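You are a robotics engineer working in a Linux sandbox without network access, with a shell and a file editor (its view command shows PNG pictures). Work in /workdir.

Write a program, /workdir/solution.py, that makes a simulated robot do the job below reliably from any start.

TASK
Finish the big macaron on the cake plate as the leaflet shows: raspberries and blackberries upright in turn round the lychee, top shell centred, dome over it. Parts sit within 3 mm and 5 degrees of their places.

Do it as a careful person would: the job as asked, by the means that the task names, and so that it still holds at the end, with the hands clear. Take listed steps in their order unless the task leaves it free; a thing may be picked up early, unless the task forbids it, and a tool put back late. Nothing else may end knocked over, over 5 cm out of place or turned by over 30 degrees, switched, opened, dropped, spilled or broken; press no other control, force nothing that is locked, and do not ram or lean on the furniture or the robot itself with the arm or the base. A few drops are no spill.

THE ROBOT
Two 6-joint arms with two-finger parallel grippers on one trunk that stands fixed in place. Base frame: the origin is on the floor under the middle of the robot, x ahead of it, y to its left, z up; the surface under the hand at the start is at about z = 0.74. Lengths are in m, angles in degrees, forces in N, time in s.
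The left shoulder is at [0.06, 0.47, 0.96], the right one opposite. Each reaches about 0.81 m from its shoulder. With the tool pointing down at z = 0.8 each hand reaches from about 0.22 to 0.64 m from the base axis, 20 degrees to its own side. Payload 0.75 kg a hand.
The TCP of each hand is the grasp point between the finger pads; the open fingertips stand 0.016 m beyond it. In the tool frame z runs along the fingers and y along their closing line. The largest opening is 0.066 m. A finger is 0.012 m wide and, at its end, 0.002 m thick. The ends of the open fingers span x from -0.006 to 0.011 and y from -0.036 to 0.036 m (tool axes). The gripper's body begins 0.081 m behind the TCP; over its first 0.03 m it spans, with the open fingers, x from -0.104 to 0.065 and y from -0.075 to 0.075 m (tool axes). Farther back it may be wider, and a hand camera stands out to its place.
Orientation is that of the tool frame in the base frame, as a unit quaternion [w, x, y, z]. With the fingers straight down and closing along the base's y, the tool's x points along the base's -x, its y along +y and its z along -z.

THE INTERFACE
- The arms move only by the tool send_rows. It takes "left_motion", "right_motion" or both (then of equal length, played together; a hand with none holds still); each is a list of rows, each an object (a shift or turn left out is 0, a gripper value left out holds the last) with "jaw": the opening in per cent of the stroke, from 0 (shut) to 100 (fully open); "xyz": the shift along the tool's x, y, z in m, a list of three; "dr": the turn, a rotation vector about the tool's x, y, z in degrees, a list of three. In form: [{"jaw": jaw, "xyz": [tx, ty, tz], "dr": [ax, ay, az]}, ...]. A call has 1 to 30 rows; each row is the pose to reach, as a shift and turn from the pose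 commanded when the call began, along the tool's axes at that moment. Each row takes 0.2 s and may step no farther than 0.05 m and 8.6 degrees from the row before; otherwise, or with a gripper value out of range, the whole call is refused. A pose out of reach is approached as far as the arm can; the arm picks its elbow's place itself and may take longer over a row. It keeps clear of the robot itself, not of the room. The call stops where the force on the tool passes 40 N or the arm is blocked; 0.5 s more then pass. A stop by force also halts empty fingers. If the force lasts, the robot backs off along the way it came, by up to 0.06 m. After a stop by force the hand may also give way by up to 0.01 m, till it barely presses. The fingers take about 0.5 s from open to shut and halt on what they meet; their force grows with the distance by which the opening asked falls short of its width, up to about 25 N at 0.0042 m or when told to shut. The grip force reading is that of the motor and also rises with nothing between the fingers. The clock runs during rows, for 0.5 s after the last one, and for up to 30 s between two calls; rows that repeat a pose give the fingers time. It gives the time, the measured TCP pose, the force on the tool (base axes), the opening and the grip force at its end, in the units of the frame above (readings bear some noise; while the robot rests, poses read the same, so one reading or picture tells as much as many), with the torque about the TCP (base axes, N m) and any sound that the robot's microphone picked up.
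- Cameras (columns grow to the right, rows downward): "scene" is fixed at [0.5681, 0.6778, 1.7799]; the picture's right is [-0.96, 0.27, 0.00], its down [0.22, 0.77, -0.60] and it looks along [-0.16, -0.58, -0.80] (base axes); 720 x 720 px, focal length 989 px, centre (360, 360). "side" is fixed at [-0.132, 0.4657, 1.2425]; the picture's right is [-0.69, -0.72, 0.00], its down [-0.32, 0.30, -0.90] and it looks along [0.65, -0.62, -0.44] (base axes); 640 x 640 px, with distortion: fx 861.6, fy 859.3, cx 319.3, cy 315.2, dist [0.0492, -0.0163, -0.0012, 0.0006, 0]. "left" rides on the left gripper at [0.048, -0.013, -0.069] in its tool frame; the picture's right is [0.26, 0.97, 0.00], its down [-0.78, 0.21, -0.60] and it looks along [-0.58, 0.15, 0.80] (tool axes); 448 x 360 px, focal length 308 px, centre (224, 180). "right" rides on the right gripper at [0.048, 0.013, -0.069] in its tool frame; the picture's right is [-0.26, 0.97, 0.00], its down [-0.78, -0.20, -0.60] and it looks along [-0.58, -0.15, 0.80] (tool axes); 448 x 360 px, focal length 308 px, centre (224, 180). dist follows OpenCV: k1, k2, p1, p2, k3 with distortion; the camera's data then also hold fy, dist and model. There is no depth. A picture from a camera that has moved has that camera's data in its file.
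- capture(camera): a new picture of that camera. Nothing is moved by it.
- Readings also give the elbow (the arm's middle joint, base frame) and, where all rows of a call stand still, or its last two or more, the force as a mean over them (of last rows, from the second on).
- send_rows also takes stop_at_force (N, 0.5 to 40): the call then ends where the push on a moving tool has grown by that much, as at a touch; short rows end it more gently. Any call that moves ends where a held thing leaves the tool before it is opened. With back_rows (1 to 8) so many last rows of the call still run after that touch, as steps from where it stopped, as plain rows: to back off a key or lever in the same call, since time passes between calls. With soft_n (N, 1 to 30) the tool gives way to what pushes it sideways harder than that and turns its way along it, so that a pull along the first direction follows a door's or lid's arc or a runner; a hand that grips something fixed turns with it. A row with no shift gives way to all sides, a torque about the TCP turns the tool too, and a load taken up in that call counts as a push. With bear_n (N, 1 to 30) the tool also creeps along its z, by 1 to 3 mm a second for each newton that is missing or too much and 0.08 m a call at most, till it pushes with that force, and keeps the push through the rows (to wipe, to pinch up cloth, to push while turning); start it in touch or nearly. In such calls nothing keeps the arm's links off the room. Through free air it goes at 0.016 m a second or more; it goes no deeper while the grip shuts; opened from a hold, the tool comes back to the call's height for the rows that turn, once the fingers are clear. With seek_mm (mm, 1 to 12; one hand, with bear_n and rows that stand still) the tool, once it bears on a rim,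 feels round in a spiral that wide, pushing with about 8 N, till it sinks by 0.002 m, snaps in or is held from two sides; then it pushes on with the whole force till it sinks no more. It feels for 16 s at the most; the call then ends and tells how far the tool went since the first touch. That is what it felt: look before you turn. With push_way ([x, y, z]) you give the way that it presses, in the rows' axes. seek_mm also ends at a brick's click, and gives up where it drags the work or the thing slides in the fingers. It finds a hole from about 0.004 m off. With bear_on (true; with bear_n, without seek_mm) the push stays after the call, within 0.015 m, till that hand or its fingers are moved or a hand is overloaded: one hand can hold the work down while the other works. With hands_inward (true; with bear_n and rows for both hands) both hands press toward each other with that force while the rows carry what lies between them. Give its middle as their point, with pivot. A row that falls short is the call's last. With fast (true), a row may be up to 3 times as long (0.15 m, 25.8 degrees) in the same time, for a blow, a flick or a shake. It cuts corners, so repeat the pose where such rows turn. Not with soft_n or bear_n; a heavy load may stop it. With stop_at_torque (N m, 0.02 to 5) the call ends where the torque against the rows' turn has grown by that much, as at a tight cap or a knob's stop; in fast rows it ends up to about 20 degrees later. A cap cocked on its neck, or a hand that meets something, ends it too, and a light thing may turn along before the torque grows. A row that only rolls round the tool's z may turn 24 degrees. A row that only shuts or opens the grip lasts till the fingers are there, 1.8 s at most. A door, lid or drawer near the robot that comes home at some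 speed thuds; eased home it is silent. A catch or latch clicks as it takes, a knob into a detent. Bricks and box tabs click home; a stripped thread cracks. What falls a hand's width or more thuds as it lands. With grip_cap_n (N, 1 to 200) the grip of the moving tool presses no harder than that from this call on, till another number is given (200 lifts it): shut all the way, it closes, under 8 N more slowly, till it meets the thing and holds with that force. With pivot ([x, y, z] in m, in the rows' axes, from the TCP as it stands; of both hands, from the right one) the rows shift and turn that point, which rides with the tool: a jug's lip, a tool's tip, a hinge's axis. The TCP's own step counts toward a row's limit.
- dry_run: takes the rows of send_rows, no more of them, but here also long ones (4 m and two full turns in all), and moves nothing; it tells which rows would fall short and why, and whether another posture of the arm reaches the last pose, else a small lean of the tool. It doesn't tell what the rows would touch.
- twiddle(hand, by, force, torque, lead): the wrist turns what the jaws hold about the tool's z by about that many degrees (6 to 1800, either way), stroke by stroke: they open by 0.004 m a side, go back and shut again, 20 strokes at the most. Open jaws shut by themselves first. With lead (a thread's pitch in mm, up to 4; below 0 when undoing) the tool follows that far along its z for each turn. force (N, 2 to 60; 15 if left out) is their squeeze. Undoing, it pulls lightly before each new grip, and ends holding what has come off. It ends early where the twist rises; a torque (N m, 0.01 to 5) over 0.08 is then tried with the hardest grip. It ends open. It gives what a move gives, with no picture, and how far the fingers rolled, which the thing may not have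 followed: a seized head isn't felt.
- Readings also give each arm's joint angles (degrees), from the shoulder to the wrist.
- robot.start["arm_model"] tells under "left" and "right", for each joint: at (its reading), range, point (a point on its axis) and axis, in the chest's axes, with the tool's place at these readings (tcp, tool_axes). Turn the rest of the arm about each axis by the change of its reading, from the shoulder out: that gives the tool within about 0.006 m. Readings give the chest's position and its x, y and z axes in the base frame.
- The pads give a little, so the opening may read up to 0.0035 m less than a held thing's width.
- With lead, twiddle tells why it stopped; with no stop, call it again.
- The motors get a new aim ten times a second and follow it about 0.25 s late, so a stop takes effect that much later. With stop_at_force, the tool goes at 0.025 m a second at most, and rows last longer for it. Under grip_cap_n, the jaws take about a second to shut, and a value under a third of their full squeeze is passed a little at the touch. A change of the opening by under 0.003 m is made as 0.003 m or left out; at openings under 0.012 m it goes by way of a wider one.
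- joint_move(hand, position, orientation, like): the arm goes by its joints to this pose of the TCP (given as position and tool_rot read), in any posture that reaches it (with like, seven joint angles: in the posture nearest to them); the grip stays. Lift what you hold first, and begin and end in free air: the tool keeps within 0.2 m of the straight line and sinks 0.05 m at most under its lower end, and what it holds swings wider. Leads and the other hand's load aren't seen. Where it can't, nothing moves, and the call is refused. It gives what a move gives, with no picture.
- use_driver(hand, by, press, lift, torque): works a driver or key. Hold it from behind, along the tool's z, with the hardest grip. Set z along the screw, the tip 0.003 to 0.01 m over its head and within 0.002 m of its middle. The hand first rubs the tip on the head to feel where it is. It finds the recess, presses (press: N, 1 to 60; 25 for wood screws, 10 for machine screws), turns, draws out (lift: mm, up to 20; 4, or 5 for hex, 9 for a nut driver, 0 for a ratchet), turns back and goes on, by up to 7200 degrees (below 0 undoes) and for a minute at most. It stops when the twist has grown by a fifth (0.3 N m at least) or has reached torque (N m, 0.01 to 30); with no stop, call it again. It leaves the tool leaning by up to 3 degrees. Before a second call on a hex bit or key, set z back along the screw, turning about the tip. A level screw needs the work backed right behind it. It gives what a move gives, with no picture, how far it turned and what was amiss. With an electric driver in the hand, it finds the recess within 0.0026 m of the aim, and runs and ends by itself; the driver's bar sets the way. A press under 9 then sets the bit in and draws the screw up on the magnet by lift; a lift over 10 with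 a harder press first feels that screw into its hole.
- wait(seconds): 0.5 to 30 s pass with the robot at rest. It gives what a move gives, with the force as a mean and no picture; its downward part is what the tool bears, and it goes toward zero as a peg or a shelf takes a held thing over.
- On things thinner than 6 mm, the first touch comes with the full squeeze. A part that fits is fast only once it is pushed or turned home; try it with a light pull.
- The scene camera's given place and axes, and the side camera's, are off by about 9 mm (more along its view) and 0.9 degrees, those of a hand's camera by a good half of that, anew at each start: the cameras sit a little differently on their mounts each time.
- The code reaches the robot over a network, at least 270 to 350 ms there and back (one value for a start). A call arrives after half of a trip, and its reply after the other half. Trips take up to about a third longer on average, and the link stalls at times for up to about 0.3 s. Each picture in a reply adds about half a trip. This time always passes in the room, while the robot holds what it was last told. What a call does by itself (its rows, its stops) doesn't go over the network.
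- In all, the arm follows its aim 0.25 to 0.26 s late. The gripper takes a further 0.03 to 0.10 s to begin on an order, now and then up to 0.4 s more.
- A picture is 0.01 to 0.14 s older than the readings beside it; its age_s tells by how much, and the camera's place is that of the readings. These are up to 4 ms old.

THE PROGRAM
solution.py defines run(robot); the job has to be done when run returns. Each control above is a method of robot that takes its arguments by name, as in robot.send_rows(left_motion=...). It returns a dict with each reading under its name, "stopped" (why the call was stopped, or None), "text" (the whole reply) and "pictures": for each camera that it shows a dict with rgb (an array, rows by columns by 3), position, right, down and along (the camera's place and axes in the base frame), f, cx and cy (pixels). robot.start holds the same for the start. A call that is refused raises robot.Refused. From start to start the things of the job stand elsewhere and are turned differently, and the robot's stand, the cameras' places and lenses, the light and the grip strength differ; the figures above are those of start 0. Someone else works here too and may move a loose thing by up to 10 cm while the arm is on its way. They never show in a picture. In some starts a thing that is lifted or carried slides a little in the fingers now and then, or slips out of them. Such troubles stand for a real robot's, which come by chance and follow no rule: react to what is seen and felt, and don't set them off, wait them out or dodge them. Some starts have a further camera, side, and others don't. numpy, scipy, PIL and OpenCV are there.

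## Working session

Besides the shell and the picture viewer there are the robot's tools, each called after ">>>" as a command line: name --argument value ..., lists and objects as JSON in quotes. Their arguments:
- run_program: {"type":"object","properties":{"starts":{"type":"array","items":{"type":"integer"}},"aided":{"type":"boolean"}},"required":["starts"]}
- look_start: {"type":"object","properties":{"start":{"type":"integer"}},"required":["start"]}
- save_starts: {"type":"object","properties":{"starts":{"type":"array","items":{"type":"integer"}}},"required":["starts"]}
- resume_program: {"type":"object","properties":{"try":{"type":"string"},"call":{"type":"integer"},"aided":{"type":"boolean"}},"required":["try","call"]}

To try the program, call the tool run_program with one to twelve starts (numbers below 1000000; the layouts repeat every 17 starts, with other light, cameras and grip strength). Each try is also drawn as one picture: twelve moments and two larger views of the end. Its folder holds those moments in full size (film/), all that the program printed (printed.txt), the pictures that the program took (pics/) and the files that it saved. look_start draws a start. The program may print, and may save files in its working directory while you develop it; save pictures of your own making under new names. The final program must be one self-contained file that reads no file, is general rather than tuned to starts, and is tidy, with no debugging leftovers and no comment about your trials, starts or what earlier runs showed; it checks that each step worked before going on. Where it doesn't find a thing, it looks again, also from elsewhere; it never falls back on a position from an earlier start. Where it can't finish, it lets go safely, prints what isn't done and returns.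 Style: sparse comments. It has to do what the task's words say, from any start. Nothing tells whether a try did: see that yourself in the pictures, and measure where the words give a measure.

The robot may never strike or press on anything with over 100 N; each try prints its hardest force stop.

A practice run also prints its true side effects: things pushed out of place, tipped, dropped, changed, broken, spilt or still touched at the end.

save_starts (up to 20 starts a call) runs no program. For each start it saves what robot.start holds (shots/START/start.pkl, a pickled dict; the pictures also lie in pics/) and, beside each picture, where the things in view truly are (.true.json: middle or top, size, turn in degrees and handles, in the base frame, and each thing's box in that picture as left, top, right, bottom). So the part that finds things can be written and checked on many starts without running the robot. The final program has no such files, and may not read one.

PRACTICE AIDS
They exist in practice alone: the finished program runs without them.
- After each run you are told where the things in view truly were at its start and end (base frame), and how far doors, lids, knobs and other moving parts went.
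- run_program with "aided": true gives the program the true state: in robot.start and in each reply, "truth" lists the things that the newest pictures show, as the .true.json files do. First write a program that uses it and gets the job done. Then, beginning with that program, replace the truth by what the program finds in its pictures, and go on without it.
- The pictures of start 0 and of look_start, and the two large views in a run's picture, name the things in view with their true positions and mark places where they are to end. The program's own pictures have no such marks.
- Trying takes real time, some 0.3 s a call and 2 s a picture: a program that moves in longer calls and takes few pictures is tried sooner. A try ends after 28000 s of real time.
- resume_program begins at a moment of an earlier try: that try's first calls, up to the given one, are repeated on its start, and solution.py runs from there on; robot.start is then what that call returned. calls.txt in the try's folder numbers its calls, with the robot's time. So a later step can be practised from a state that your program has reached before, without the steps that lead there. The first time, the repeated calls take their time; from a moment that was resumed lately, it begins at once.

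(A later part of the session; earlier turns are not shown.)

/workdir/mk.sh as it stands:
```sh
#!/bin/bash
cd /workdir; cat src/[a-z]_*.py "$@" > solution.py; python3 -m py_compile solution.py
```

```bash
cd /workdir; cat src/c_vision.py
```

```text
def wood_colour(rgb):
    """Share and colour of the table top in a picture; it serves as the white balance."""
    pixels = cv2.blur(rgb.astype(np.float32), (5, 5))[::3, ::3].reshape(-1, 3) + 5
    rg, gb = np.log(pixels[:, 0] / pixels[:, 1]), np.log(pixels[:, 1] / pixels[:, 2])
    wood = (rg > 0.05) & (rg < 0.36) & (gb > 0.18) & (gb < 0.6) & (rg + gb > 0.36) & (pixels[:, 0] > 70)
    return wood.mean(), np.median(pixels[wood] if wood.any() else pixels, axis=0)


class Match:
    """A fitted pose; seen is the share of the outline in view, support the share of that on edges."""

    def __init__(self, p, R, seen=0.0, support=0.0, misfit=np.inf):
        self.p, self.R, self.seen, self.support, self.misfit = p, R, seen, support, misfit


class View:
    """One picture, with colours relative to the table top, and the pose of its camera."""

    def __init__(self, picture, wood):
        rgb = cv2.GaussianBlur((picture["rgb"].astype(np.float32) + 5) / np.float32(wood), (0, 0), 0.6)
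        self.red, self.green, blue = cv2.split(rgb)
        self.rg, self.gb = np.log(self.red / self.green), np.log(self.green / blue)
        self.channels = {"green": self.green, "light": np.log(self.green), "cool": -self.gb,
                         "warm": self.rg + self.gb, "unpink": self.gb - self.rg, "unred": -self.rg,
                         "finger": np.minimum(self.red, 0.75)}
        self.f = picture["f"]
        self.centre = np.array([picture["cx"], picture["cy"]]) - 0.5
        self.p = np.array(picture["position"], float)
        self.R = tidy(np.array([picture["right"], picture["down"], picture["along"]]).T)
        self.hidden = np.zeros(self.red.shape, np.uint8)
        self.arm = None

    def pixels(self, local):
        return local[..., :2] / np.maximum(local[..., 2:], 1e-3) * self.f + self.centre

    def project(self, points):
        return self.pixels((points - self.p) @ self.R)

    def scale(self, point):
        return self.f / max((point - self.p) @ self.R[:, 2], 1e-3)

    def slide(self, point, z):
        """Where the line of sight through a point meets the height z."""
        return self.p + (point - self.p) * (z - self.p[2]) / (point[2] - self.p[2])

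    def sample(self, image, uv, outside=0.0):
        return map_coordinates(image, [uv[..., 1], uv[..., 0]], order=1, cval=outside, output=np.float32)

    def shows(self, points):
        return self.sample(self.hidden, self.project(points), 1) < 0.01

    def hide(self, points, margin=2):
        hull = cv2.convexHull(np.int32(np.clip(self.project(points), -3000, 3000).round()))
        cv2.fillConvexPoly(self.hidden, hull, 1)
        cv2.polylines(self.hidden, [hull], True, 1, 2 * margin)

    def without(self, things):
        """A copy in which these things are hidden too."""
        view = copy.copy(self)
        view.hidden = self.hidden.copy()
        for thing in things:
            if self.scale(thing.p) < self.f / 0.03:
                view.hide(thing.points())
        return view

    def from_above(self, image, centre, half, z, step):
        """The picture laid on a level plane: rows run along y, columns along x."""
        line = np.arange(-half, half + step / 2, step)
        grid = np.stack(np.broadcast_arrays(centre[0] + line, centre[1] + line[:, None], z), -1)
        uv = self.project(grid).astype(np.float32)
        valid = cv2.remap(np.float32(self.hidden == 0), uv, None, cv2.INTER_LINEAR)
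        return cv2.remap(np.float32(image), uv, None, cv2.INTER_LINEAR) * valid, valid, grid

    def contour(self, points, count):
        """Evenly spaced points on the silhouette, with their outward normals in the picture."""
        uv = self.project(points)
        hull = cv2.convexHull(np.float32(uv), returnPoints=False).ravel()
        hull = np.r_[hull, hull[0]]
        sides = np.diff(uv[hull], axis=0)
        lengths = np.maximum(norm(sides, axis=1), 1e-9)
        ends = np.cumsum(lengths)
        along = (np.arange(count) + 0.5) * ends[-1] / count
        k = np.searchsorted(ends, along)
        left = ((ends[k] - along) / lengths[k])[:, None]
        return points[hull[k]] * left + points[hull[k + 1]] * (1 - left), sides[k, ::-1] * [1, -1] / lengths[k, None]

    def edges(self, channel, uv, normals, span, rise):
        """The steepest rise within span pixels along each normal, and whether there is one."""
        steps = np.arange(-span - 1, span + 1.01, 0.25)
        lines = uv[:, None] + steps[:, None] * normals[:, None]
        values = self.sample(self.channels[channel], lines, np.nan)
        values[self.sample(self.hidden, lines, 1) > 0.5] = np.nan
        slope = values[:, 8:] - values[:, :-8]
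        best = np.nan_to_num(slope, nan=-9).argmax(1)
        k, rows = np.clip(best, 1, slope.shape[1] - 2), np.arange(len(uv))
        before, peak, after = slope[rows, k - 1], slope[rows, k], slope[rows, k + 1]
        found = (k == best) & (peak > rise) & np.isfinite(before + after)
        shift = np.where(found, 0.125 * (before - after) / np.minimum(before - 2 * peak + after, -1e-9), 0)
        return uv + (steps[4:-4][k] + shift)[:, None] * normals, found, np.isfinite(slope[:, slope.shape[1] // 2])

    def pulls(self, outline, p, R, span):
        """Per outline point: the pixels to its edge, how a shift and turn change that, found, in view."""
        points, normals = self.contour(outline.points @ R.T + p, outline.count)
        uv, local = self.project(points), (points - self.p) @ self.R
        edges, found, visible = self.edges(outline.channel, uv, normals, np.ceil(span), outline.rise)
        pull = np.c_[normals, -(normals * local[:, :2]).sum(1) / local[:, 2]] * self.f / local[:, 2:] @ self.R.T
        return ((edges - uv) * normals).sum(1), np.c_[pull, np.cross(points - p, pull)], found, visible

    def coloured(self, kind, p):
        """How much of the middle of a thing standing at p has its colour."""
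        spots = np.vstack([ring(12) * kind.blob * share for share in (0.25, 0.55)]) + p + UP * kind.middle
        spots = spots[self.shows(spots)]
        return float(self.sample(kind.colour(self), self.project(spots)).mean()) if len(spots) > 3 else 0.0

    def blobs(self, kind, centre, half, z, most=8):
        """Places where a patch of the thing's colour and size stands out, the clearest first."""
        step = kind.blob / 8
        colour, valid, grid = self.from_above(kind.colour(self), centre, half + 2 * kind.blob, z + kind.middle, step)
        inner, outer = (cv2.GaussianBlur(colour, (0, 0), s) / (cv2.GaussianBlur(valid, (0, 0), s) + 0.1)
                        for s in (4.5, 10))
        score = inner - outer
        peaks = (score == cv2.dilate(score, np.ones((11, 11)))) & (score > 0.07)
        peaks &= norm(grid[..., :2] - centre[:2], axis=-1) < half
        return [at(point, z) for point in grid[peaks][np.argsort(-score[peaks])][:most]]

    def find(self, kind, centre, half, z, rise=0.003, most=8):
        """The things of one kind that stand within half of centre, at about the height z."""
        found = []
        for p in self.blobs(kind, centre, half, z, most):
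            match = fit([self], kind.outlines[:1], p, reach=0.3 * kind.blob + MM, rise=rise)
            if (match.seen > 0.4 and match.support > 0.55 and self.coloured(kind, match.p) > 0.4
                    and abs(match.p[2] - z) < 4 * rise + MM and all(gap(match.p, m.p) > kind.blob for m in found)):
                found.append(match)
        return found


def fit(views, outlines, p, R=np.eye(3), reach=0.004, rise=0.0, lean=0.0, spin=0.0):
    """Fits outlines to the edges in the views, starting within reach of p.

    rise (m), lean and spin (degrees) tell how far the height, tilt and yaw may be off.
    """
    loose = np.maximum([0.02, 0.02, rise, rad(lean), rad(lean), rad(spin)], 1e-6)
    moved = np.zeros(6)
    span = max(reach * views[0].scale(p), 2.5)
    for left in range(9, -1, -1):
        if any(view.scale(p) > view.f / 0.03 for view in views):
            return Match(p, R)
        parts = [view.pulls(outline, p, R, span) for view in views for outline in outlines]
        miss, J, found, visible = (np.concatenate(column) for column in zip(*parts))
        if left == 0 or found.sum() < 6:
            break
        step, width = np.zeros(6), max(0.7, span / 4)
        for soft in (3, 1.5, 1, 1):
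            weighted = J.T * (found / (1 + ((miss - J @ step) / (soft * width)) ** 2) / width ** 2)
            step = np.linalg.solve(weighted @ J + np.diag(loose ** -2), weighted @ miss - moved / loose ** 2)
        p, R, moved = p + step[:3], turn(step[3:]) @ R, moved + step
        if span <= 2.5 and norm(step[:3]) < 0.1 * MM and norm(step[3:]) < rad(0.2):
            break
        span = max(2.5, span * 0.55)
    off = np.where(found, np.abs(miss), np.inf)[visible] / max(1.0, 0.7 * MM * views[0].scale(p))
    if not len(off):
        return Match(p, R)
    return Match(p, R, visible.mean(), np.mean(off < 1), np.mean(np.minimum(off, 1.3) ** 2))
```

```bash
cd /workdir; cat src/d_arm.py; cat dev/dbg.py; cat dev/x2.py
```

```text
STROKE = 0.066
PAD_X, TIP_Z = 0.0033, 0.0167
CAMERA_P = np.array([47.8, -12.6, -69.0]) * MM
CAMERA_R = tidy([[0.256, -0.77575, -0.57678], [0.96667, 0.2054, 0.15275], [0.0, -0.59667, 0.8025]])
# Silhouette lines of a finger in the tool frame (mm): start, direction, sampled stretch, outward side.
FINGER_LINES = [((-1.6, 0.05, 16.7), (9.9, 0, 0), (0.15, 0.85, 10), 1),
                ((-1.6, 0.05, 16.7), (-0.356, 0.098, -1), (2, 45, 24), -1),
                ((8.27, 1.86, 16.7), (0.203, 0.437, -1), (2, 35, 24), 1)]
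MOUNT_SPREAD = np.array([4, 3, 5, 0.35, 0.35, 0.35])
JOINT_SPREAD = np.array([0.6, 0.7, 0.7, 1.5, 0.8, 3.0])


class Trouble(Exception):
    """A step did not work out."""


def patch(a, b, c, d, step):
    """Points over the four-sided face a-b-d-c, given in mm."""
    a, b, c, d = (np.array(corner, float) for corner in (a, b, c, d))
    u = np.linspace(0, 1, int(max(norm(b - a), norm(d - c)) / step) + 2)[:, None, None]
    v = np.linspace(0, 1, int(max(norm(c - a), norm(d - b)) / step) + 2)[:, None]
    return ((a + (b - a) * u) * (1 - v) + (c + (d - c) * u) * v).reshape(-1, 3) * MM


FINGER = np.vstack([patch((-2, 0, 16.7), (8.5, 0, 16.7), (-9, 1, -3), (12.5, 1, -3), 4),
                    patch((-2, 2, 16.7), (8.5, 2, 16.7), (-9, 10, -3), (12.5, 10.5, -3), 4),
                    patch((-9, 10, -3), (12.5, 10.5, -3), (-27, 34, -60), (25, 34, -60), 16),
                    patch((-9, 1, -3), (12.5, 1, -3), (-27, 6, -60), (25, 6, -60), 22),
                    patch((25, 8, -60), (25, 30, -60), (66, 12, -78), (66, 30, -78), 16)])
BODY = np.vstack([patch((-25, -76, -76), (25, -76, -76), (-25, 76, -76), (25, 76, -76), 20),
                  patch((42, -20, -63), (42, 20, -63), (62, -20, -74), (62, 20, -74), 16),
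                  patch((-40, -24, -84), (-40, 24, -84), (-104, -24, -98), (-104, 24, -98), 20),
                  patch((-128, -24, -120), (-128, 24, -120), (-118, -24, -150), (-118, 24, -150), 25)])


def hand_points(width):
    finger = FINGER + [0, width / 2, 0]
    return np.vstack([finger, finger * [1, -1, 1], BODY])


class Arm:
    """One arm with its camera. Poses and joint angles are the true ones, as far as they are calibrated."""

    def __init__(self, robot, side):
        self.robot, self.side = robot, side
        self.chain = Chain(robot.start, side)
        self.mirror = np.array([1, 1 if side == "left" else -1, 1])
        self.joint_error, self.mount, self.finger_mount, self.lift = np.zeros(6), np.zeros(6), np.zeros(6), 0.0
        self.drag = np.zeros((2, 6))
        self.sightings = []
        self.wood = (0.0, None)
        self.read(robot.start)
        self.aim = self.motors + self.lag(self.q, 0)

    def read(self, reply):
        w, x, y, z = reply[self.side + "_tool_rot"]
        self.angles = reply[self.side + "_joint angles"]
        q = rad(self.angles)[JOINTS]
        p, R, J = self.chain.jacobian(q)
        error = np.r_[reply[self.side + "_position"] - p, turn_of(Rotation.from_quat([x, y, z, w]).as_matrix() @ R.T)]
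        weight = np.repeat([0.05 * MM, rad(0.07)], 3) ** -2.0
        self.motors = q + np.linalg.solve(J.T * weight @ J + np.eye(6) / rad(0.15) ** 2, J.T * weight @ error)
        self.width = reply[self.side + "_grip_width"]

    @property
    def q(self):
        return self.motors + self.joint_error

    def pose(self, q=None):
        p, R = self.chain.pose(self.q if q is None else q)
        return p + UP * self.lift, R

    def where(self, point):
        p, R = self.pose()
        return p + R @ point

    def joints_for(self, p, R, exact=True):
        """Joint angles for a tool pose, or None where the arm can't take it with room to spare."""
        p = p - UP * self.lift
        q = self.chain.seed(p, R)
        if q is not None and exact:
            q = self.chain.solve(p, R, q)
        if q is None:
            return None
        motors, limits, spare = q - self.joint_error, self.chain.limits, 0.0 if exact else 1.0
        ok = (np.all(motors > limits[:, 0] + rad(6 + 2 * spare)) and np.all(motors < limits[:, 1] - rad(0.6 + 1.2 * spare))
              and motors[4] > rad(10 + 3 * spare) and abs(motors[3]) < rad(100))
        return q if ok else None

    def outline(self, q, width):
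        """Points on the hand and under the forearm."""
        p, R, points, _ = self.chain.frames(q)
        forearm = np.linspace(points[4], points[2], 8) - UP * 0.045
        return np.vstack([hand_points(width) @ R.T + p, forearm]) + UP * self.lift

    def lag(self, q, way):
        """How far the command has to lead each joint that moves this way (-1, 0 or 1)."""
        p, R, points, _ = self.chain.frames(q)
        out = at(points[4] - points[1], 0)
        out /= norm(out)
        load = (0.5 * points[2] + points[4] + 0.65 * (p - 0.12 * R[:, 2]) - 2.15 * points[1]) @ out
        sag = rad([-0.05, 0.26 - 1.66 * load, -0.4, 0.0, 0.02, -0.07])
        friction = rad([0.13, 0.26 + 0.6 * load, 0.4, 0.09, 0.21, 0.13])
        return sag + way * friction + (self.drag[0] * (1 - way) + self.drag[1] * (1 + way)) / 2

    def send(self, aims, width=None, **options):
        for first in range(0, len(aims), 30):
            p0, R0 = self.chain.pose(self.aim)
            rows = [{"xyz": (R0.T @ (p - p0)).tolist(), "dr": np.degrees(turn_of(R0.T @ R)).tolist()}
                    for p, R in map(self.chain.pose, aims[first:first + 30])]
            if width is not None:
                rows[0]["jaw"] = float(np.clip(100 * width / STROKE, 0, 100))
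            reply = self.robot.send_rows(**{self.side + "_motion": rows}, **options)
            self.read(reply)
            self.aim = aims[first:first + 30][-1]
            if reply["stopped"] or "short by" in reply["text"]:
                self.aim = self.motors + self.lag(self.q, 0)
                raise Trouble(f"the {self.side} arm stopped: {reply['stopped'] or 'out of reach'}")

    def swing(self, p, R):
        """Goes to a pose in free air by the robot's own joint move, which also sets the commanded pose."""
        x, y, z, w = Rotation.from_matrix(R).as_quat().tolist()
        q = self.chain.solve(p, R, self.chain.seed(p, R))
        like = np.degrees(np.insert(q, 2, 0)).tolist()
        self.read(self.robot.joint_move(hand=self.side, position=p.tolist(), orientation=[w, x, y, z], like=like))
        self.aim = q

    def follow(self, goals, pace=1.0, width=None, joints=True):
        """Runs through joint goals, easing in and out, with the joints' sag and friction made up for."""
        start = self.q
        path = [start]
        for goal in goals:
            (p0, R0), (p1, R1), origin = self.pose(path[-1]), self.pose(goal), path[-1]
            size = max(norm(p1 - p0) / 0.024, norm(turn_of(R1 @ R0.T)) / rad(4.4), np.abs(goal - origin).max() / rad(6))
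            shares = np.linspace(0, 1, int(np.ceil(size / pace + 1e-6)) + 1)[1:]
            path += [origin + (goal - origin) * u * u * (3 - 2 * u) for u in shares]
        way, aims = np.zeros(6), []
        for before, after in zip(path, path[1:]):
            moving = (np.abs(after - before) > rad(0.02)) & joints
            previous, way = way, np.where(moving, np.sign(after - before), way)
            if (way != previous)[:3].any():
                aims.append(before + self.lag(before, way))
            aims.append(after + self.lag(after, way))
        rest = path[-1] + self.lag(path[-1], 0)
        self.send([aim - self.joint_error for aim in aims + [aims[-1], aims[-1], rest]], width)
        short = np.clip(path[-1] - self.q, -rad(0.6), rad(0.6))
        self.drag += 0.5 * short * np.array([way < 0, way > 0])

    def solve(self, p, R):
        q = self.joints_for(p, R)
        if q is None:
            raise Trouble(f"the {self.side} arm can't reach {np.round(p, 3)}")
        return q

    def bring(self, point, target, R, across=0.6 * MM, height=0.8 * MM, pace=0.4):
        """Brings a point of the tool to a target close by; the wrist alone takes up the last bit."""
        for attempt in range(7):
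            miss = target - self.where(point)
            askew = norm(turn_of(self.pose()[1] @ R.T))
            if norm(miss[:2]) < across and abs(miss[2]) < height and askew < rad(2):
                return True
            p, _, J = self.chain.jacobian(self.q)
            wrist = (J[:3] + np.cross(J[3:].T, self.pose()[1] @ point).T)[:, 3:5]
            trim = np.linalg.solve(wrist[:2].T @ wrist[:2] + 0.02 ** 2 * np.eye(2), wrist[:2].T @ miss[:2])
            left = miss - wrist @ trim
            if attempt and askew + norm(trim) < rad(1.8) and abs(left[2]) < height and norm(left[:2]) < across / 2:
                self.follow([self.q + np.r_[0, 0, 0, trim, 0]], joints=np.arange(6) > 2)
            else:
                self.follow([self.solve(target - R @ point, R)], pace)
        return norm(target - self.where(point)) < 2 * max(across, height)

    def set_jaws(self, width, force=None):
        options = {} if force is None else {"grip_cap_n": force}
        self.send([self.aim] * 2, width, **options)

    def camera_on_tool(self, mount):
        flip = np.diag(self.mirror)
        return (CAMERA_P * self.mirror + mount[:3] * MM,
                flip @ CAMERA_R @ np.diag(self.mirror[[1, 0, 2]]) @ turn(rad(mount[3:])))

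    def place_camera(self, view):
        """Gives a view of this arm its camera pose as now calibrated, and hides the fingers in it."""
        (p, R), (offset, axes) = self.pose(view.motors + self.joint_error), self.camera_on_tool(self.mount)
        view.p, view.R = p + R @ offset, R @ axes
        view.hidden[:] = 0
        corners = np.array([np.add(start, np.multiply(way, t)) for start, way, _, _ in FINGER_LINES[1:] for t in (0, 66)])
        for side in (-1, 1):
            view.hide((corners * MM + [0, view.width / 2, 0]) * [1, side, 1] @ R.T + p)
        return view

    def look(self):
        picture = self.robot.capture(camera=self.side)["pictures"][self.side]
        self.wood = max(self.wood, wood_colour(picture["rgb"]), key=lambda wood: wood[0] + (wood[1] is not None))
        view = View(picture, self.wood[1])
        view.arm, view.motors, view.width = self, self.motors, self.width
        return self.place_camera(view)

    def calibrate_mount(self, views):
        """Finds where the camera sits on the hand from the fingers' silhouettes."""
        def pixels(view, points, mount):
            offset, axes = self.camera_on_tool(mount)
            return view.pixels((points - offset) @ axes)

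        lines = []
        for view in map(copy.copy, views):
            view.hidden = np.zeros_like(view.hidden)
            for side in (-1, 1):
                for start, way, stretch, outward in FINGER_LINES:
                    points = (np.add(start, np.outer(np.linspace(*stretch), way)) * MM + [0, view.width / 2, 0])
                    lines.append((view, points * [1, side, 1], np.multiply(way, [MM, side * MM, MM]), side * outward))
        mount = self.finger_mount
        for span in (30, 20, 12, 6, 3, 2):
            marks = []
            for view, points, way, outward in lines:
                uv = pixels(view, points, mount)
                along = pixels(view, points + 0.05 * way, mount) - uv
                normals = along[:, ::-1] * [outward, -outward] / norm(along, axis=1)[:, None]
                edges, found, _ = view.edges("finger", uv, normals, span, 0.12)
                marks.append((view, points[found], edges[found], normals[found]))

            def misses(x):
                return np.concatenate([((pixels(view, points, x) - edges) * normals).sum(1)
                                       for view, points, edges, normals in marks] + [0.5 * x / MOUNT_SPREAD])

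            result = least_squares(misses, mount, loss="cauchy", f_scale=max(0.4, span / 5), max_nfev=10)
            mount = result.x
        self.finger_mount = self.mount = mount
        return np.sum(np.abs(result.fun) < 0.7) > 55 * len(views)

    def note(self, view, landmark, point, z, depth_share):
        """Keeps the sighting of a fixed point of known height z for the calibration."""
        local = (point - view.p) @ view.R
        sight = np.outer(local, local) / (local @ local)
        across = 0.25 * MM + 0.001 * norm(local)
        weight = (np.eye(3) - sight) / across + sight / (across + depth_share * norm(local))
        self.sightings.append((landmark, tuple(view.motors), local, weight, z))

    def calibrate_joints(self):
        """Fits the joints' zero errors so that every landmark stays put and at its height."""
        landmarks, postures, local, weight, z = zip(*self.sightings)
        index = np.unique(landmarks, return_inverse=True)[1]
        postures, posture = np.unique(postures, axis=0, return_inverse=True)
        local, weight, z = np.array(local), np.array(weight), np.array(z)

        def adopt(x):
            self.joint_error, self.lift = rad(x[:6]), x[6] * MM
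            self.mount = self.finger_mount + x[7:]

        def misses(x):
            adopt(x)
            offset, axes = self.camera_on_tool(self.mount)
            p, R = (np.array(part)[posture] for part in zip(*[self.pose(q + self.joint_error) for q in postures]))
            points = p + np.einsum("nij,nj->ni", R, offset + local @ axes.T) - np.outer(z, UP)
            W = weight @ (R @ axes).transpose(0, 2, 1)
            info = (W.transpose(0, 2, 1) @ W)[:, :2]
            A, b = np.zeros((index.max() + 1, 2, 2)), np.zeros((index.max() + 1, 2, 1))
            np.add.at(A, index, info[..., :2])
            np.add.at(b, index, info @ points[..., None])
            points[:, :2] -= np.linalg.solve(A, b)[index, :, 0]
            return np.r_[(W @ points[..., None]).ravel(), x / np.r_[JOINT_SPREAD, 1.5, 0.3, 0.3, 0.4, 0.15, 0.15, 0.15]]

        x = np.r_[np.degrees(self.joint_error), self.lift / MM, self.mount - self.finger_mount]
        result = least_squares(misses, x, loss="soft_l1", f_scale=1.5, diff_step=None, max_nfev=25)
        adopt(result.x)
        return float(np.median(np.abs(result.fun)))



# ---- development wrapper
import pickle, traceback
np.set_printoptions(precision=4, suppress=True, linewidth=200)
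class Tap:
    def __init__(s, robot):
        s.r = robot; s.start = robot.start; s.Refused = robot.Refused; s.log = []; s.truth = robot.start.get('truth'); s.t = 0
    def __getattr__(s, name):
        f = getattr(s.r, name)
        def call(**kw):
            try: r = f(**kw)
            except s.Refused as e:
                s.log.append((name, kw, ('refused', str(e)))); raise
            r2 = dict(r)
            if r.get('pictures'):
                r2['pictures'] = {k: dict(p, rgb=cv2.imencode('.png', p['rgb'])[1]) for k, p in r['pictures'].items()}
            s.log.append((name, kw, r2))
            if r.get('truth'): s.truth = r['truth']
            s.t = r.get('time_s', s.t)
            return r
        return call
MOVES = []; DBG = []
def dbg(*a):
    line = f'[{len(TAP.log)} {TAP.t:.0f}s] ' + ' '.join(f'{x:.4g}' if isinstance(x, float) else str(x) for x in a); DBG.append(line)
    if getattr(TAP.r, 'replay', False): print(line)
_follow = Arm.follow
def follow(self, goals, *a, **k):
    q0 = self.q; d0 = self.drag.copy(); _follow(self, goals, *a, **k)
    MOVES.append(dict(side=self.side, q0=q0, goals=goals, q=self.q, drag=d0, drag1=self.drag.copy(), miss=self.pose(goals[-1])[0] - self.pose()[0], n=len(self.robot.log)))
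Arm.follow = follow
_run = run
def run(robot):
    global TAP
    TAP = tap = Tap(robot)
    try: _run(tap)
    except Exception: print(traceback.format_exc()[-900:])
    if not getattr(robot, 'replay', False): open('dbg.txt', 'w').write('\n'.join(DBG))
    print('calls', len(tap.log), 'pics', sum(l[0] == 'capture' for l in tap.log), 'time', tap.t)
    if not getattr(robot, 'replay', False): pickle.dump(dict(start=robot.start, log=tap.log, moves=MOVES), open('log.pkl', 'wb'))
def run(robot):
    A={s:Arm(robot,s) for s in('left','right')}
    def station(arm,az,r=.33,z=1.0,tilt=-12):
        az=-az*arm.mirror[1]
        return at(arm.chain.shoulder+turn([0,0,rad(az)])[:,0]*r,z),facing(az,tilt)
    for s in('right','left'): A[s].swing(*station(A[s],5,.27,1.0,0))
    robot.capture(camera='scene')
    for s,azs in(('left',(15,40,62)),('right',(-3,20,42,62))):
        arm=A[s]
        for az in azs:
            arm.follow([arm.solve(*station(arm,az))]); arm.look()
        arm.follow([arm.solve(*station(arm,5,.27,1.0,0))],width=.036); arm.look()
```

```bash
cd /workdir; cat dev/x1.py; cat /tmp/t.py; cat /tmp/t3.py; ls runs runs/007_start1 shots/0 shots/0/pics; cat shots/0/pics/*scene.true.json | head -c 3000
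```

```text
def truth_near(robot, name, p):
    T=[t for t in robot.truth if name in t['name']]
    return min(T,key=lambda t:gap(t['centre'],p)) if T else None
def run(robot):
    L,Rr=Arm(robot,'left'),Arm(robot,'right')
    Rr.swing(np.array([.25,-.35,1.0]),facing(20)); L.swing(np.array([.3,.3,1.0]),facing(-30))
    T=robot.start['truth']; dish=np.array([t for t in T if t['name']=='fruit dish'][0]['centre']); arm=L
    az=bearing(dish-arm.chain.shoulder)
    views=[]
    def stand(target,yaw,tilt,back):
        R=facing(yaw,tilt); return arm.solve(target-R@[.012,0,back],R)
    arm.follow([stand(dish,az,10,.14)]); views.append(arm.look()); arm.set_jaws(.04); views.append(arm.look()); arm.set_jaws(.066)
    print('mount',arm.calibrate_mount(views),arm.mount)
    marks=[]
    for yaw,tilt,back in [(0,10,.14),(35,0,.10),(-35,0,.10),(0,25,.09),(0,0,.07)]:
        arm.follow([stand(dish,az+yaw,tilt,back)]); v=arm.look(); n=0
        for kind in (RASPBERRY,BLACKBERRY):
            for m in v.find(kind,dish,.1,DISH_FLOOR,rise=.01):
                if m.seen<.8 or m.support<.8: continue
                p=v.slide(m.p+UP*.01,DISH_FLOOR+.01)
                k=[i for i,(kk,pp) in enumerate(marks) if gap(pp,p)<.025]
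                if not k: marks.append((kind,p)); k=[len(marks)-1]
                arm.note(v,k[0],m.p+UP*.01,DISH_FLOOR+.01,.025); n+=1
        print(n,'cal',arm.calibrate_joints(),np.degrees(arm.joint_error),arm.lift,arm.mount-arm.finger_mount)
    marks.sort(key=lambda m:gap(m[1],arm.chain.shoulder))
    tests=[(0,.0065,4,0),(0,.009,4,0),(0,.004,4,.003),(15,.0065,4,0),(25,.0065,4,0),(35,.0065,4,0),(25,.0065,3,.003),(0,.0065,2,.006)]
    for (kind,p),(tilt,low,force,drop) in zip(marks,tests):
        p=at(p,DISH_FLOOR); R=facing(bearing(p-arm.chain.shoulder),tilt)
        tip=low+.005*np.sin(rad(tilt)); grip=np.array([PAD_X,0,TIP_Z-.003]); h=tip+.003*np.cos(rad(tilt))
        arm.follow([arm.solve(p+UP*(h+.025)-R@grip,R)],width=.036)
        v=arm.look(); m=v.find(kind,p,.02,DISH_FLOOR)[0]; p=at(v.slide(m.p+UP*.01,DISH_FLOOR+.01),DISH_FLOOR)
        t0=truth_near(robot,'berry',p)
        n=len(robot.log); ok=arm.bring(grip,p+UP*h,R); print('TEST',kind.name,tilt,low,force,drop,'dz',(m.p[2]-DISH_FLOOR)*1e3,'bring',ok,len(robot.log)-n,(arm.where(grip)-p-UP*h)*1e3)
        v=arm.look(); m=v.fit(kind.outlines,p); print(' at grasp',(m.p-p)*1e3,m.seen,m.support)
        arm.set_jaws(0,force); print(' width',arm.width,robot.log[-1][2]['left_grip_force'])
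        v=arm.look(); m=v.fit(kind.outlines,p); print(' closed',(m.p-p)*1e3,m.seen,m.support,truth_near(robot,'berry',p)['tilt'])
        pp,RR=arm.pose(); held=RR.T@(m.p-pp); hR=RR.T
        arm.follow([arm.solve(p+UP*.04-R@held,R)])
        v=arm.look(); m=v.fit(kind.outlines,arm.where(held),arm.pose()[1]@hR); t=truth_near(robot,'berry',p)
        print(' lifted',arm.width,(m.p-arm.where(held))*1e3,m.seen,m.support,t['tilt'],t['foot_top_z'],arm.where(held)[2])
        n=len(robot.log); ok=arm.bring(held,p+UP*drop,R); print(' down',ok,len(robot.log)-n,(arm.where(held)-p)*1e3)
        arm.set_jaws(arm.width+.008); print(' open',arm.width)
        arm.follow([arm.solve(p+UP*(h+.03)-R@grip,R)])
        v=arm.look(); m=v.fit(kind.outlines,p); t=truth_near(robot,'berry',p); print(' after',(m.p-p)*1e3,m.support,t['tilt'],np.subtract(t['centre'],t0['centre']))
    arm.follow([stand(dish,az,10,.14)])
import pickle,time,json
for f in ('a_kin','b_things','c_vision'): exec(open(f'/workdir/src/{f}.py').read())
np.set_printoptions(precision=3,suppress=True,linewidth=200)
names={'raspberry':RASPBERRY,'blackberry':BLACKBERRY,'peeled lychee':LYCHEE,'rose topped shell':SHELL,'cake dome':DOME,'cake plate':PLATE}
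import glob
for s in range(17):
    st=pickle.load(open(f'/workdir/shots/{s}/start.pkl','rb'))
    T={(t['name'],tuple(t['centre'])):t for f in glob.glob(f'/workdir/shots/{s}/pics/*.true.json') for t in json.load(open(f))['things']}.values()
    pic=st['pictures']['scene']; v=View(pic,wood_colour(pic['rgb'])[1]); line=f'{s}: '; t0=time.time()
    for n,k in names.items():
        z=DISH_FLOOR if k.radius<.02 else TABLE
        F=v.find(k,np.array([.45,-.05]),.55,z,rise=.002 if k.radius<.02 else .004,most=40 if k.radius<.02 else 10)
        tr=[t for t in T if t['name']==n]; good=[m for m in F if any(gap(m.p,t['centre'])<.045 for t in tr)]
        line+=f"{k.name[:5]} {len(good)}/{len(tr)} "+''.join(f'[FP {m.p[:2]} {m.support:.2f}]' for m in F if m not in good)+(' %.2f '%min(m.support for m in good) if good else '')+'| '
    print(line,'%.1fs'%(time.time()-t0))
import pickle,time,json,glob
for f in ('a_kin','b_things','c_vision','d_arm'): exec(open(f'/workdir/src/{f}.py').read())
np.set_printoptions(precision=3,suppress=True,linewidth=200)
class Rb: pass
print(len(hand_points(.03)))
for s in range(17):
    rb=Rb(); rb.start=pickle.load(open(f'/workdir/shots/{s}/start.pkl','rb'))
    T=list({(t['name'],tuple(t['centre'])):t for f in glob.glob(f'/workdir/shots/{s}/pics/*.true.json') for t in json.load(open(f))['things']}.values())
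    g=lambda n:[t for t in T if n in t['name']]
    lf=(g('leaflet') or [dict(yaw=-90,centre=[2,0,0])])[0]; n=turn([0,0,rad(lf['yaw']+90)])[:,0]; e=np.array(lf['centre'])-n*.0965; dm=np.array(g('dome')[0]['centre'])
    def cl(P):
        d=np.maximum(((e-P)@n+.506*(P[:,2]-.74))*.892,np.maximum(P[:,2]-1.005,np.abs((P-e)@np.cross(UP,n))-.21)).min()
        r=norm(P[:,:2]-dm[:2],axis=1); dd=np.minimum(np.hypot(np.maximum(r-.02,0),np.maximum(P[:,2]-.787,0))-.046,np.hypot(np.maximum(r-.012,0),np.maximum(P[:,2]-.856,0))).min()
        return d,dd
    A={k:Arm(rb,k) for k in('left','right')}; line=f'{s}:'
    for name,side,z in [('berry','left',.768),('plate','right',.795),('rose','right',.775),('dome','right',.86)]:
        out=[]
        for t in g(name):
            p=at(t['centre'],z); a=A[side]; az=bearing(p-a.chain.shoulder)
            if name=='plate': p=p+turn([0,0,rad(az)])[:,0]*.032
            for tilt in range(0,55,2):
                q=a.joints_for(p,facing(az,tilt),False)
                if q is not None: out.append((*cl(a.outline(q,.036)),tilt,np.degrees(q[4]))); break
        out=np.array(out); line+=f'  {name} '+('leaf %3.0f dome %3.0f tilt %2d |'%(out[:,0].min()*1e3,out[:,1].min()*1e3,out[:,2].max()) if len(out) else 'NONE')
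    print(line)
runs:
002_start3
003_start0
004_start0
004_start10
004_start4
005_start0
005_start13
005_start15
006_start0
006_start4
007_start1
007_start12
007_start16
007_start3
007_start6
007_start8

runs/007_start1:
calls.txt
film
film.png
pics
printed.txt
solution.py

shots/0:
pics
start.pkl

shots/0/pics:
000_left.json
000_left.png
000_left.true.json
000_right.json
000_right.png
000_right.true.json
000_scene.json
000_scene.png
000_scene.true.json
000_side.json
000_side.png
000_side.true.json
{"time_s": 0.0, "things": [{"name": "cake plate", "centre": [0.491, -0.088, 0.757], "size": [0.156, 0.156, 0.035], "yaw": -110.0, "tilt": 0, "foot_top_z": [0.74, 0.775], "box": [193, 325, 314, 424]}, {"name": "raspberry", "centre": [0.369, 0.203, 0.754], "size": [0.019, 0.019, 0.021], "yaw": -97.0, "tilt": 0, "foot_top_z": [0.744, 0.765], "box": [406, 535, 423, 554]}, {"name": "blackberry", "centre": [0.407, 0.096, 0.754], "size": [0.019, 0.019, 0.021], "yaw": -47.0, "tilt": 0, "foot_top_z": [0.744, 0.765], "box": [348, 465, 364, 483]}, {"name": "raspberry", "centre": [0.363, 0.153, 0.754], "size": [0.019, 0.019, 0.021], "yaw": 3.0, "tilt": 0, "foot_top_z": [0.744, 0.765], "box": [398, 496, 414, 515]}, {"name": "blackberry", "centre": [0.47, 0.19, 0.754], "size": [0.019, 0.019, 0.021], "yaw": 53.0, "tilt": 0, "foot_top_z": [0.744, 0.765], "box": [317, 548, 334, 567]}, {"name": "raspberry", "centre": [0.356, 0.102, 0.754], "size": [0.019, 0.019, 0.021], "yaw": 103.0, "tilt": 0, "foot_top_z": [0.744, 0.765], "box": [390, 459, 406, 477]}, {"name": "blackberry", "centre": [0.464, 0.14, 0.754], "size": [0.019, 0.019, 0.021], "yaw": 153.0, "tilt": 0, "foot_top_z": [0.744, 0.765], "box": [311, 509, 328, 527]}, {"name": "raspberry", "centre": [0.42, 0.197, 0.754], "size": [0.019, 0.019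, 0.021], "yaw": -157.0, "tilt": 0, "foot_top_z": [0.744, 0.765], "box": [362, 542, 379, 561]}, {"name": "blackberry", "centre": [0.457, 0.089, 0.754], "size": [0.019, 0.019, 0.021], "yaw": -107.0, "tilt": 0, "foot_top_z": [0.744, 0.765], "box": [306, 471, 322, 489]}, {"name": "peeled lychee", "centre": [0.413, 0.146, 0.753], "size": [0.027, 0.027, 0.019], "yaw": -97.0, "tilt": 0, "foot_top_z": [0.744, 0.763], "box": [351, 500, 375, 524]}, {"name": "rose topped shell", "centre": [0.315, -0.266, 0.76], "size": [0.091, 0.091, 0.033], "yaw": 172.0, "tilt": 0, "foot_top_z": [0.744, 0.777], "box": [315, 223, 380, 273]}, {"name": "cake dome", "centre": [0.506, -0.333, 0.798], "size": [0.132, 0.132, 0.116], "yaw": 84.0, "tilt": 0, "foot_top_z": [0.74, 0.856], "box": [155, 181, 252, 280]}, {"name": "fruit dish", "centre": [0.413, 0.146, 0.745], "size": [0.17, 0.17, 0.011], "yaw": -97.0, "tilt": 0, "foot_top_z": [0.74, 0.751], "box": [284, 444, 446, 591]}, {"name": "shell saucer", "centre": [0.301, -0.237, 0.742], "size": [0.116, 0.116, 0.004], "yaw": -91.0, "tilt": 0, "foot_top_z": [0.74, 0.744], "box": [322, 234, 401, 295]}, {"name": "leaflet", "centre": [0.724, -0.082, 0.873], "size": [0.42, 0.193, 0.265], "yaw": -93.0, "tilt": 0, "foot_top_z": [0.74, 1.005], "box": [0, 185, 171, 592]}]}
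```

View /workdir/start0/pics/000_scene.png

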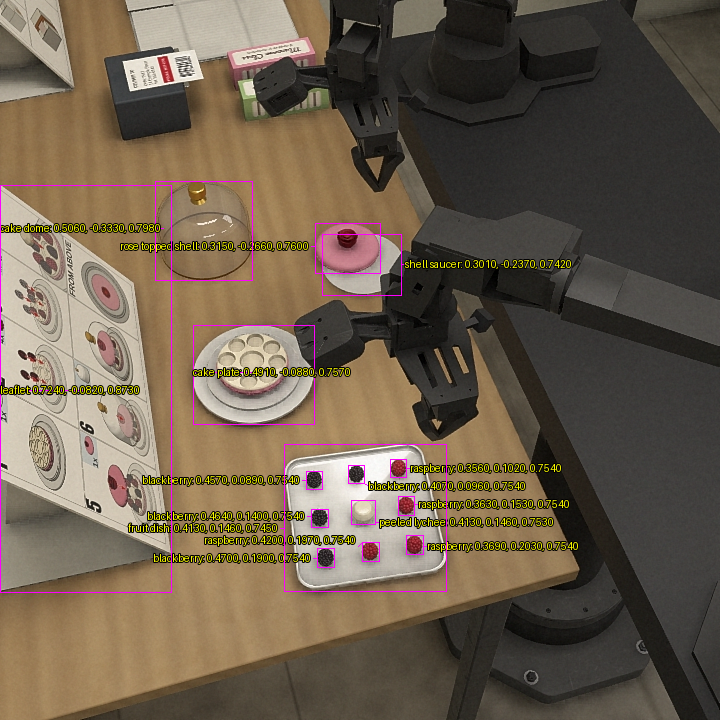

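```bash
cd /workdir; ls -la runs/007_start*/ runs/006_start0 | head -90; cat runs/007_start1/printed.txt; cat runs/007_start1/calls.txt; ls runs/007_start1/pics
```

```text
runs/006_start0:
total 1012
drwxr-xr-x  4 agent agent   4096 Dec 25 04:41 .
drwxr-xr-x 18 agent agent   4096 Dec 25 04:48 ..
-rw-r--r--  1 agent agent   1965 Jan  1  1970 calls.txt
drwxr-xr-x  2 agent agent   4096 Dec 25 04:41 film
-rw-r--r--  1 agent agent 973522 Jan  1  1970 film.png
drwxr-xr-x  2 agent agent   4096 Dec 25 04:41 pics
-rw-r--r--  1 agent agent   3137 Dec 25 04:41 printed.txt
-rw-r--r--  1 agent agent  34572 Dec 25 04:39 solution.py

runs/007_start1/:
total 1000
drwxr-xr-x  4 agent agent   4096 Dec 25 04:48 .
drwxr-xr-x 18 agent agent   4096 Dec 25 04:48 ..
-rw-r--r--  1 agent agent    388 Jan  1  1970 calls.txt
drwxr-xr-x  2 agent agent   4096 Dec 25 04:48 film
-rw-r--r--  1 agent agent 960259 Jan  1  1970 film.png
drwxr-xr-x  2 agent agent   4096 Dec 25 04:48 pics
-rw-r--r--  1 agent agent     27 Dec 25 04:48 printed.txt
-rw-r--r--  1 agent agent  33626 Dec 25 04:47 solution.py

runs/007_start12/:
total 944
drwxr-xr-x  4 agent agent   4096 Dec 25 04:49 .
drwxr-xr-x 18 agent agent   4096 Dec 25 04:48 ..
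-rw-r--r--  1 agent agent    388 Jan  1  1970 calls.txt
drwxr-xr-x  2 agent agent   4096 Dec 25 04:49 film
-rw-r--r--  1 agent agent 904612 Jan  1  1970 film.png
drwxr-xr-x  2 agent agent   4096 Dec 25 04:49 pics
-rw-r--r--  1 agent agent     27 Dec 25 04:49 printed.txt
-rw-r--r--  1 agent agent  33626 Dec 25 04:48 solution.py

runs/007_start16/:
total 1012
drwxr-xr-x  4 agent agent   4096 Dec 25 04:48 .
drwxr-xr-x 18 agent agent   4096 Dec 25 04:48 ..
-rw-r--r--  1 agent agent    387 Jan  1  1970 calls.txt
drwxr-xr-x  2 agent agent   4096 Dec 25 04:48 film
-rw-r--r--  1 agent agent 972874 Jan  1  1970 film.png
drwxr-xr-x  2 agent agent   4096 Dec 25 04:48 pics
-rw-r--r--  1 agent agent     27 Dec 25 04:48 printed.txt
-rw-r--r--  1 agent agent  33626 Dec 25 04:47 solution.py

runs/007_start3/:
total 976
drwxr-xr-x  4 agent agent   4096 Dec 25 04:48 .
drwxr-xr-x 18 agent agent   4096 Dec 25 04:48 ..
-rw-r--r--  1 agent agent    388 Jan  1  1970 calls.txt
drwxr-xr-x  2 agent agent   4096 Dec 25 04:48 film
-rw-r--r--  1 agent agent 934742 Jan  1  1970 film.png
drwxr-xr-x  2 agent agent   4096 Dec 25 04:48 pics
-rw-r--r--  1 agent agent     27 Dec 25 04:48 printed.txt
-rw-r--r--  1 agent agent  33626 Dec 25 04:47 solution.py

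runs/007_start6/:
total 1020
drwxr-xr-x  4 agent agent   4096 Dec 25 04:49 .
drwxr-xr-x 18 agent agent   4096 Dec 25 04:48 ..
-rw-r--r--  1 agent agent    388 Jan  1  1970 calls.txt
drwxr-xr-x  2 agent agent   4096 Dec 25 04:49 film
-rw-r--r--  1 agent agent 981408 Jan  1  1970 film.png
drwxr-xr-x  2 agent agent   4096 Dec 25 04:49 pics
-rw-r--r--  1 agent agent     27 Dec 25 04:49 printed.txt
-rw-r--r--  1 agent agent  33626 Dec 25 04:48 solution.py

runs/007_start8/:
total 976
drwxr-xr-x  4 agent agent   4096 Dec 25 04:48 .
drwxr-xr-x 18 agent agent   4096 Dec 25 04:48 ..
-rw-r--r--  1 agent agent    388 Jan  1  1970 calls.txt
drwxr-xr-x  2 agent agent   4096 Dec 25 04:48 film
-rw-r--r--  1 agent agent 936729 Jan  1  1970 film.png
drwxr-xr-x  2 agent agent   4096 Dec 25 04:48 pics
-rw-r--r--  1 agent agent     27 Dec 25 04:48 printed.txt
-rw-r--r--  1 agent agent  33626 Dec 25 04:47 solution.py
calls 21 pics 10 time 37.7
1 2.2 s joint_move
2 3.9 s joint_move
3 4.3 s capture
4 6.9 s send_rows
5 7.3 s capture
6 10.7 s send_rows
7 11.1 s capture
8 14.3 s send_rows
9 14.7 s capture
10 19.3 s send_rows
11 19.7 s capture
12 22.3 s send_rows
13 22.7 s capture
14 25.9 s send_rows
15 26.2 s capture
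16 29.3 s send_rows
17 29.6 s capture
18 32.7 s send_rows
19 33.0 s capture
20 37.7 s send_rows
21 38.0 s capture
000_left.json
000_left.png
000_right.json
000_right.png
000_scene.json
000_scene.png
000_side.json
000_side.png
003_scene.json
003_scene.png
005_left.json
005_left.png
008_left.json
008_left.png
010_left.json
010_left.png
013_left.json
013_left.png
015_right.json
015_right.png
018_right.json
018_right.png
020_right.json
020_right.png
023_right.json
023_right.png
025_right.json
025_right.png
```

```bash
cd /workdir; ls -la runs/004_start0 runs/005_start0 runs/003_start0 runs/002_start3; find . -name "*.pkl" -not -path "./shots/*" | head; ls pics | head; cat dev/explib.py; cat runs/007_start1/pics/005_left.json; ls runs/007_start1/film
```

```text
runs/002_start3:
total 12
drwxr-xr-x  3 agent agent 4096 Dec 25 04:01 .
drwxr-xr-x 18 agent agent 4096 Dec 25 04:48 ..
drwxr-xr-x  2 agent agent 4096 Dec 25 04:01 pics

runs/003_start0:
total 804
drwxr-xr-x  4 agent agent   4096 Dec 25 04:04 .
drwxr-xr-x 18 agent agent   4096 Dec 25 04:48 ..
-rw-r--r--  1 agent agent    150 Jan  1  1970 calls.txt
drwxr-xr-x  2 agent agent   4096 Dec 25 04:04 film
-rw-r--r--  1 agent agent 785576 Jan  1  1970 film.png
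drwxr-xr-x  2 agent agent   4096 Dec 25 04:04 pics
-rw-r--r--  1 agent agent   8841 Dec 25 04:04 printed.txt
-rw-r--r--  1 agent agent    867 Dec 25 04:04 solution.py

runs/004_start0:
total 31904
drwxr-xr-x  4 agent agent     4096 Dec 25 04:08 .
drwxr-xr-x 18 agent agent     4096 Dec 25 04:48 ..
-rw-r--r--  1 agent agent     2964 Jan  1  1970 calls.txt
drwxr-xr-x  2 agent agent     4096 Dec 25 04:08 film
-rw-r--r--  1 agent agent  1001828 Jan  1  1970 film.png
-rw-r--r--  1 agent agent 31635927 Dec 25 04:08 log.pkl
drwxr-xr-x  2 agent agent     4096 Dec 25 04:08 pics
-rw-r--r--  1 agent agent      450 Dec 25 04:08 printed.txt
-rw-r--r--  1 agent agent     4046 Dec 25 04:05 solution.py

runs/005_start0:
total 17332
drwxr-xr-x  4 agent agent     4096 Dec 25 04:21 .
drwxr-xr-x 18 agent agent     4096 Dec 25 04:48 ..
-rw-r--r--  1 agent agent     3640 Jan  1  1970 calls.txt
drwxr-xr-x  2 agent agent     4096 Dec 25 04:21 film
-rw-r--r--  1 agent agent   973325 Jan  1  1970 film.png
-rw-r--r--  1 agent agent 16739820 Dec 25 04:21 log.pkl
drwxr-xr-x  2 agent agent     4096 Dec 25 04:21 pics
-rw-r--r--  1 agent agent      156 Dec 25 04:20 printed.txt
-rw-r--r--  1 agent agent     6475 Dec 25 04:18 solution.py
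./runs/005_start15/log.pkl
./runs/004_start4/log.pkl
./runs/004_start0/log.pkl
./runs/004_start10/log.pkl
./runs/005_start0/log.pkl
import time, pickle, numpy as np, cv2
from scipy.spatial.transform import Rotation as Rot
DOWN=np.diag([-1.,1,-1])
def q2R(q): return Rot.from_quat([q[1],q[2],q[3],q[0]]).as_matrix()
def R2q(R):
    x,y,z,w=Rot.from_matrix(R).as_quat(); return [float(w),float(x),float(y),float(z)]
def orient(yaw,tilt=0,side=0):
    return Rot.from_euler('ZYX',[yaw,-tilt,side],degrees=True).as_matrix()@DOWN
LOG=[]
class Arm:
    def __init__(s,robot,side):
        s.r=robot; s.side=side; s.upd(robot.start); s.cp=s.p.copy(); s.cR=s.R.copy()
    def upd(s,r,tag=''):
        n=s.side
        s.p=np.array(r[n+'_position']); s.R=q2R(r[n+'_tool_rot']); s.q=np.array(r[n+'_joint angles']); s.w=r[n+'_grip_width']
        s.last=r
        if hasattr(s,'cp'):
            LOG.append(dict(kind='move',tag=tag,side=n,t=r['time_s'],p=s.p,R=s.R,q=s.q,w=s.w,cp=s.cp.copy(),cR=s.cR.copy(),F=r[n+'_contact_force'],g=r[n+'_grip_force'],stopped=r['stopped'],truth=r.get('truth')))
        if r['stopped']: print('STOP',r['stopped'])
    def jm(s,p,R,tag=''):
        r=s.r.joint_move(hand=s.side,position=[float(v) for v in p],orientation=R2q(R)); s.cp=np.array(p,float); s.cR=R.copy(); s.upd(r,tag)
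    def go(s,p,R=None,step=0.03,jaw=None,hold=0,tag='',**kw):
        R=s.cR if R is None else R
        d=s.cR.T@(np.array(p)-s.cp); rv=Rot.from_matrix(s.cR.T@R).as_rotvec(degrees=True)
        n=int(max(1,np.ceil(np.linalg.norm(d)/step),np.ceil(np.linalg.norm(rv)/7)))
        rows=[{'xyz':(d*min(1,(i+1)/n)).tolist(),'dr':(rv*min(1,(i+1)/n)).tolist()} for i in range(n+hold)]
        if jaw is not None: rows[0]['jaw']=jaw
        r=s.r.send_rows(**{s.side+'_motion':rows},**kw); s.cp=np.array(p,float); s.cR=R.copy(); s.upd(r,tag)
        if 'short' in r['text']: print([l for l in r['text'].split('\n') if 'short' in l])
        return r
    def wait(s,t,tag=''):
        s.upd(s.r.wait(seconds=t),tag)
    def cap(s,cam=None,tag=''):
        r=s.r.capture(camera=cam or s.side); pic=r['pictures'][cam or s.side]
        LOG.append(dict(kind='pic',tag=tag,side=s.side,cam=cam or s.side,pic=pic,p=s.p,R=s.R,q=s.q,w=s.w,cp=s.cp.copy(),cR=s.cR.copy(),truth=r.get('truth')))
        return pic
def save(robot):
    pickle.dump(dict(log=LOG,start=robot.start),open('log.pkl','wb'))
def thing(robot,name):
    return [t for t in robot.start['truth'] if t['name']==name]
{"position": [0.3443, 0.3825, 1.0785], "right": [0.0089, 0.9984, 0.0544], "down": [0.9046, -0.0312, 0.4252], "along": [0.4263, 0.0454, -0.9035], "f": 308.2, "cx": 224.0, "cy": 180.0, "age_s": 0.025}00_0s.png
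01_4s.png
02_4s.png
03_11s.png
04_19s.png
05_19s.png
06_26s.png
07_26s.png
08_33s.png
09_38s.png
10_38s.png
11_38s.png
```

```bash
cd /workdir; sed -i "s/getattr(TAP.r, 'replay', False)/REPLAY/; s/getattr(robot, 'replay', False)/REPLAY/g; s/^MOVES = \[\]; DBG = \[\]/MOVES = []; DBG = []; REPLAY = False/" dev/dbg.py; grep -n REPLAY dev/dbg.py
python3 - <<'E'
import cv2,glob,numpy as np
rows=[]
for s in (3,6,12):
    fs=sorted(glob.glob(f'runs/007_start{s}/pics/0*_left.png'))[1:4]+sorted(glob.glob(f'runs/007_start{s}/pics/0*_right.png'))[1:5]
    ims=[cv2.resize(cv2.imread(f),(280,225)) for f in fs]
    rows.append(np.hstack(ims))
cv2.imwrite('/tmp/a.png',np.vstack(rows))
E
./mk.sh dev/x2.py dev/dbg.py
```

```text
22:MOVES = []; DBG = []; REPLAY = False
25:    if REPLAY: print(line)
37:    if not REPLAY: open('dbg.txt', 'w').write('\n'.join(DBG))
39:    if not REPLAY: pickle.dump(dict(start=robot.start, log=tap.log, moves=MOVES), open('log.pkl', 'wb'))
```

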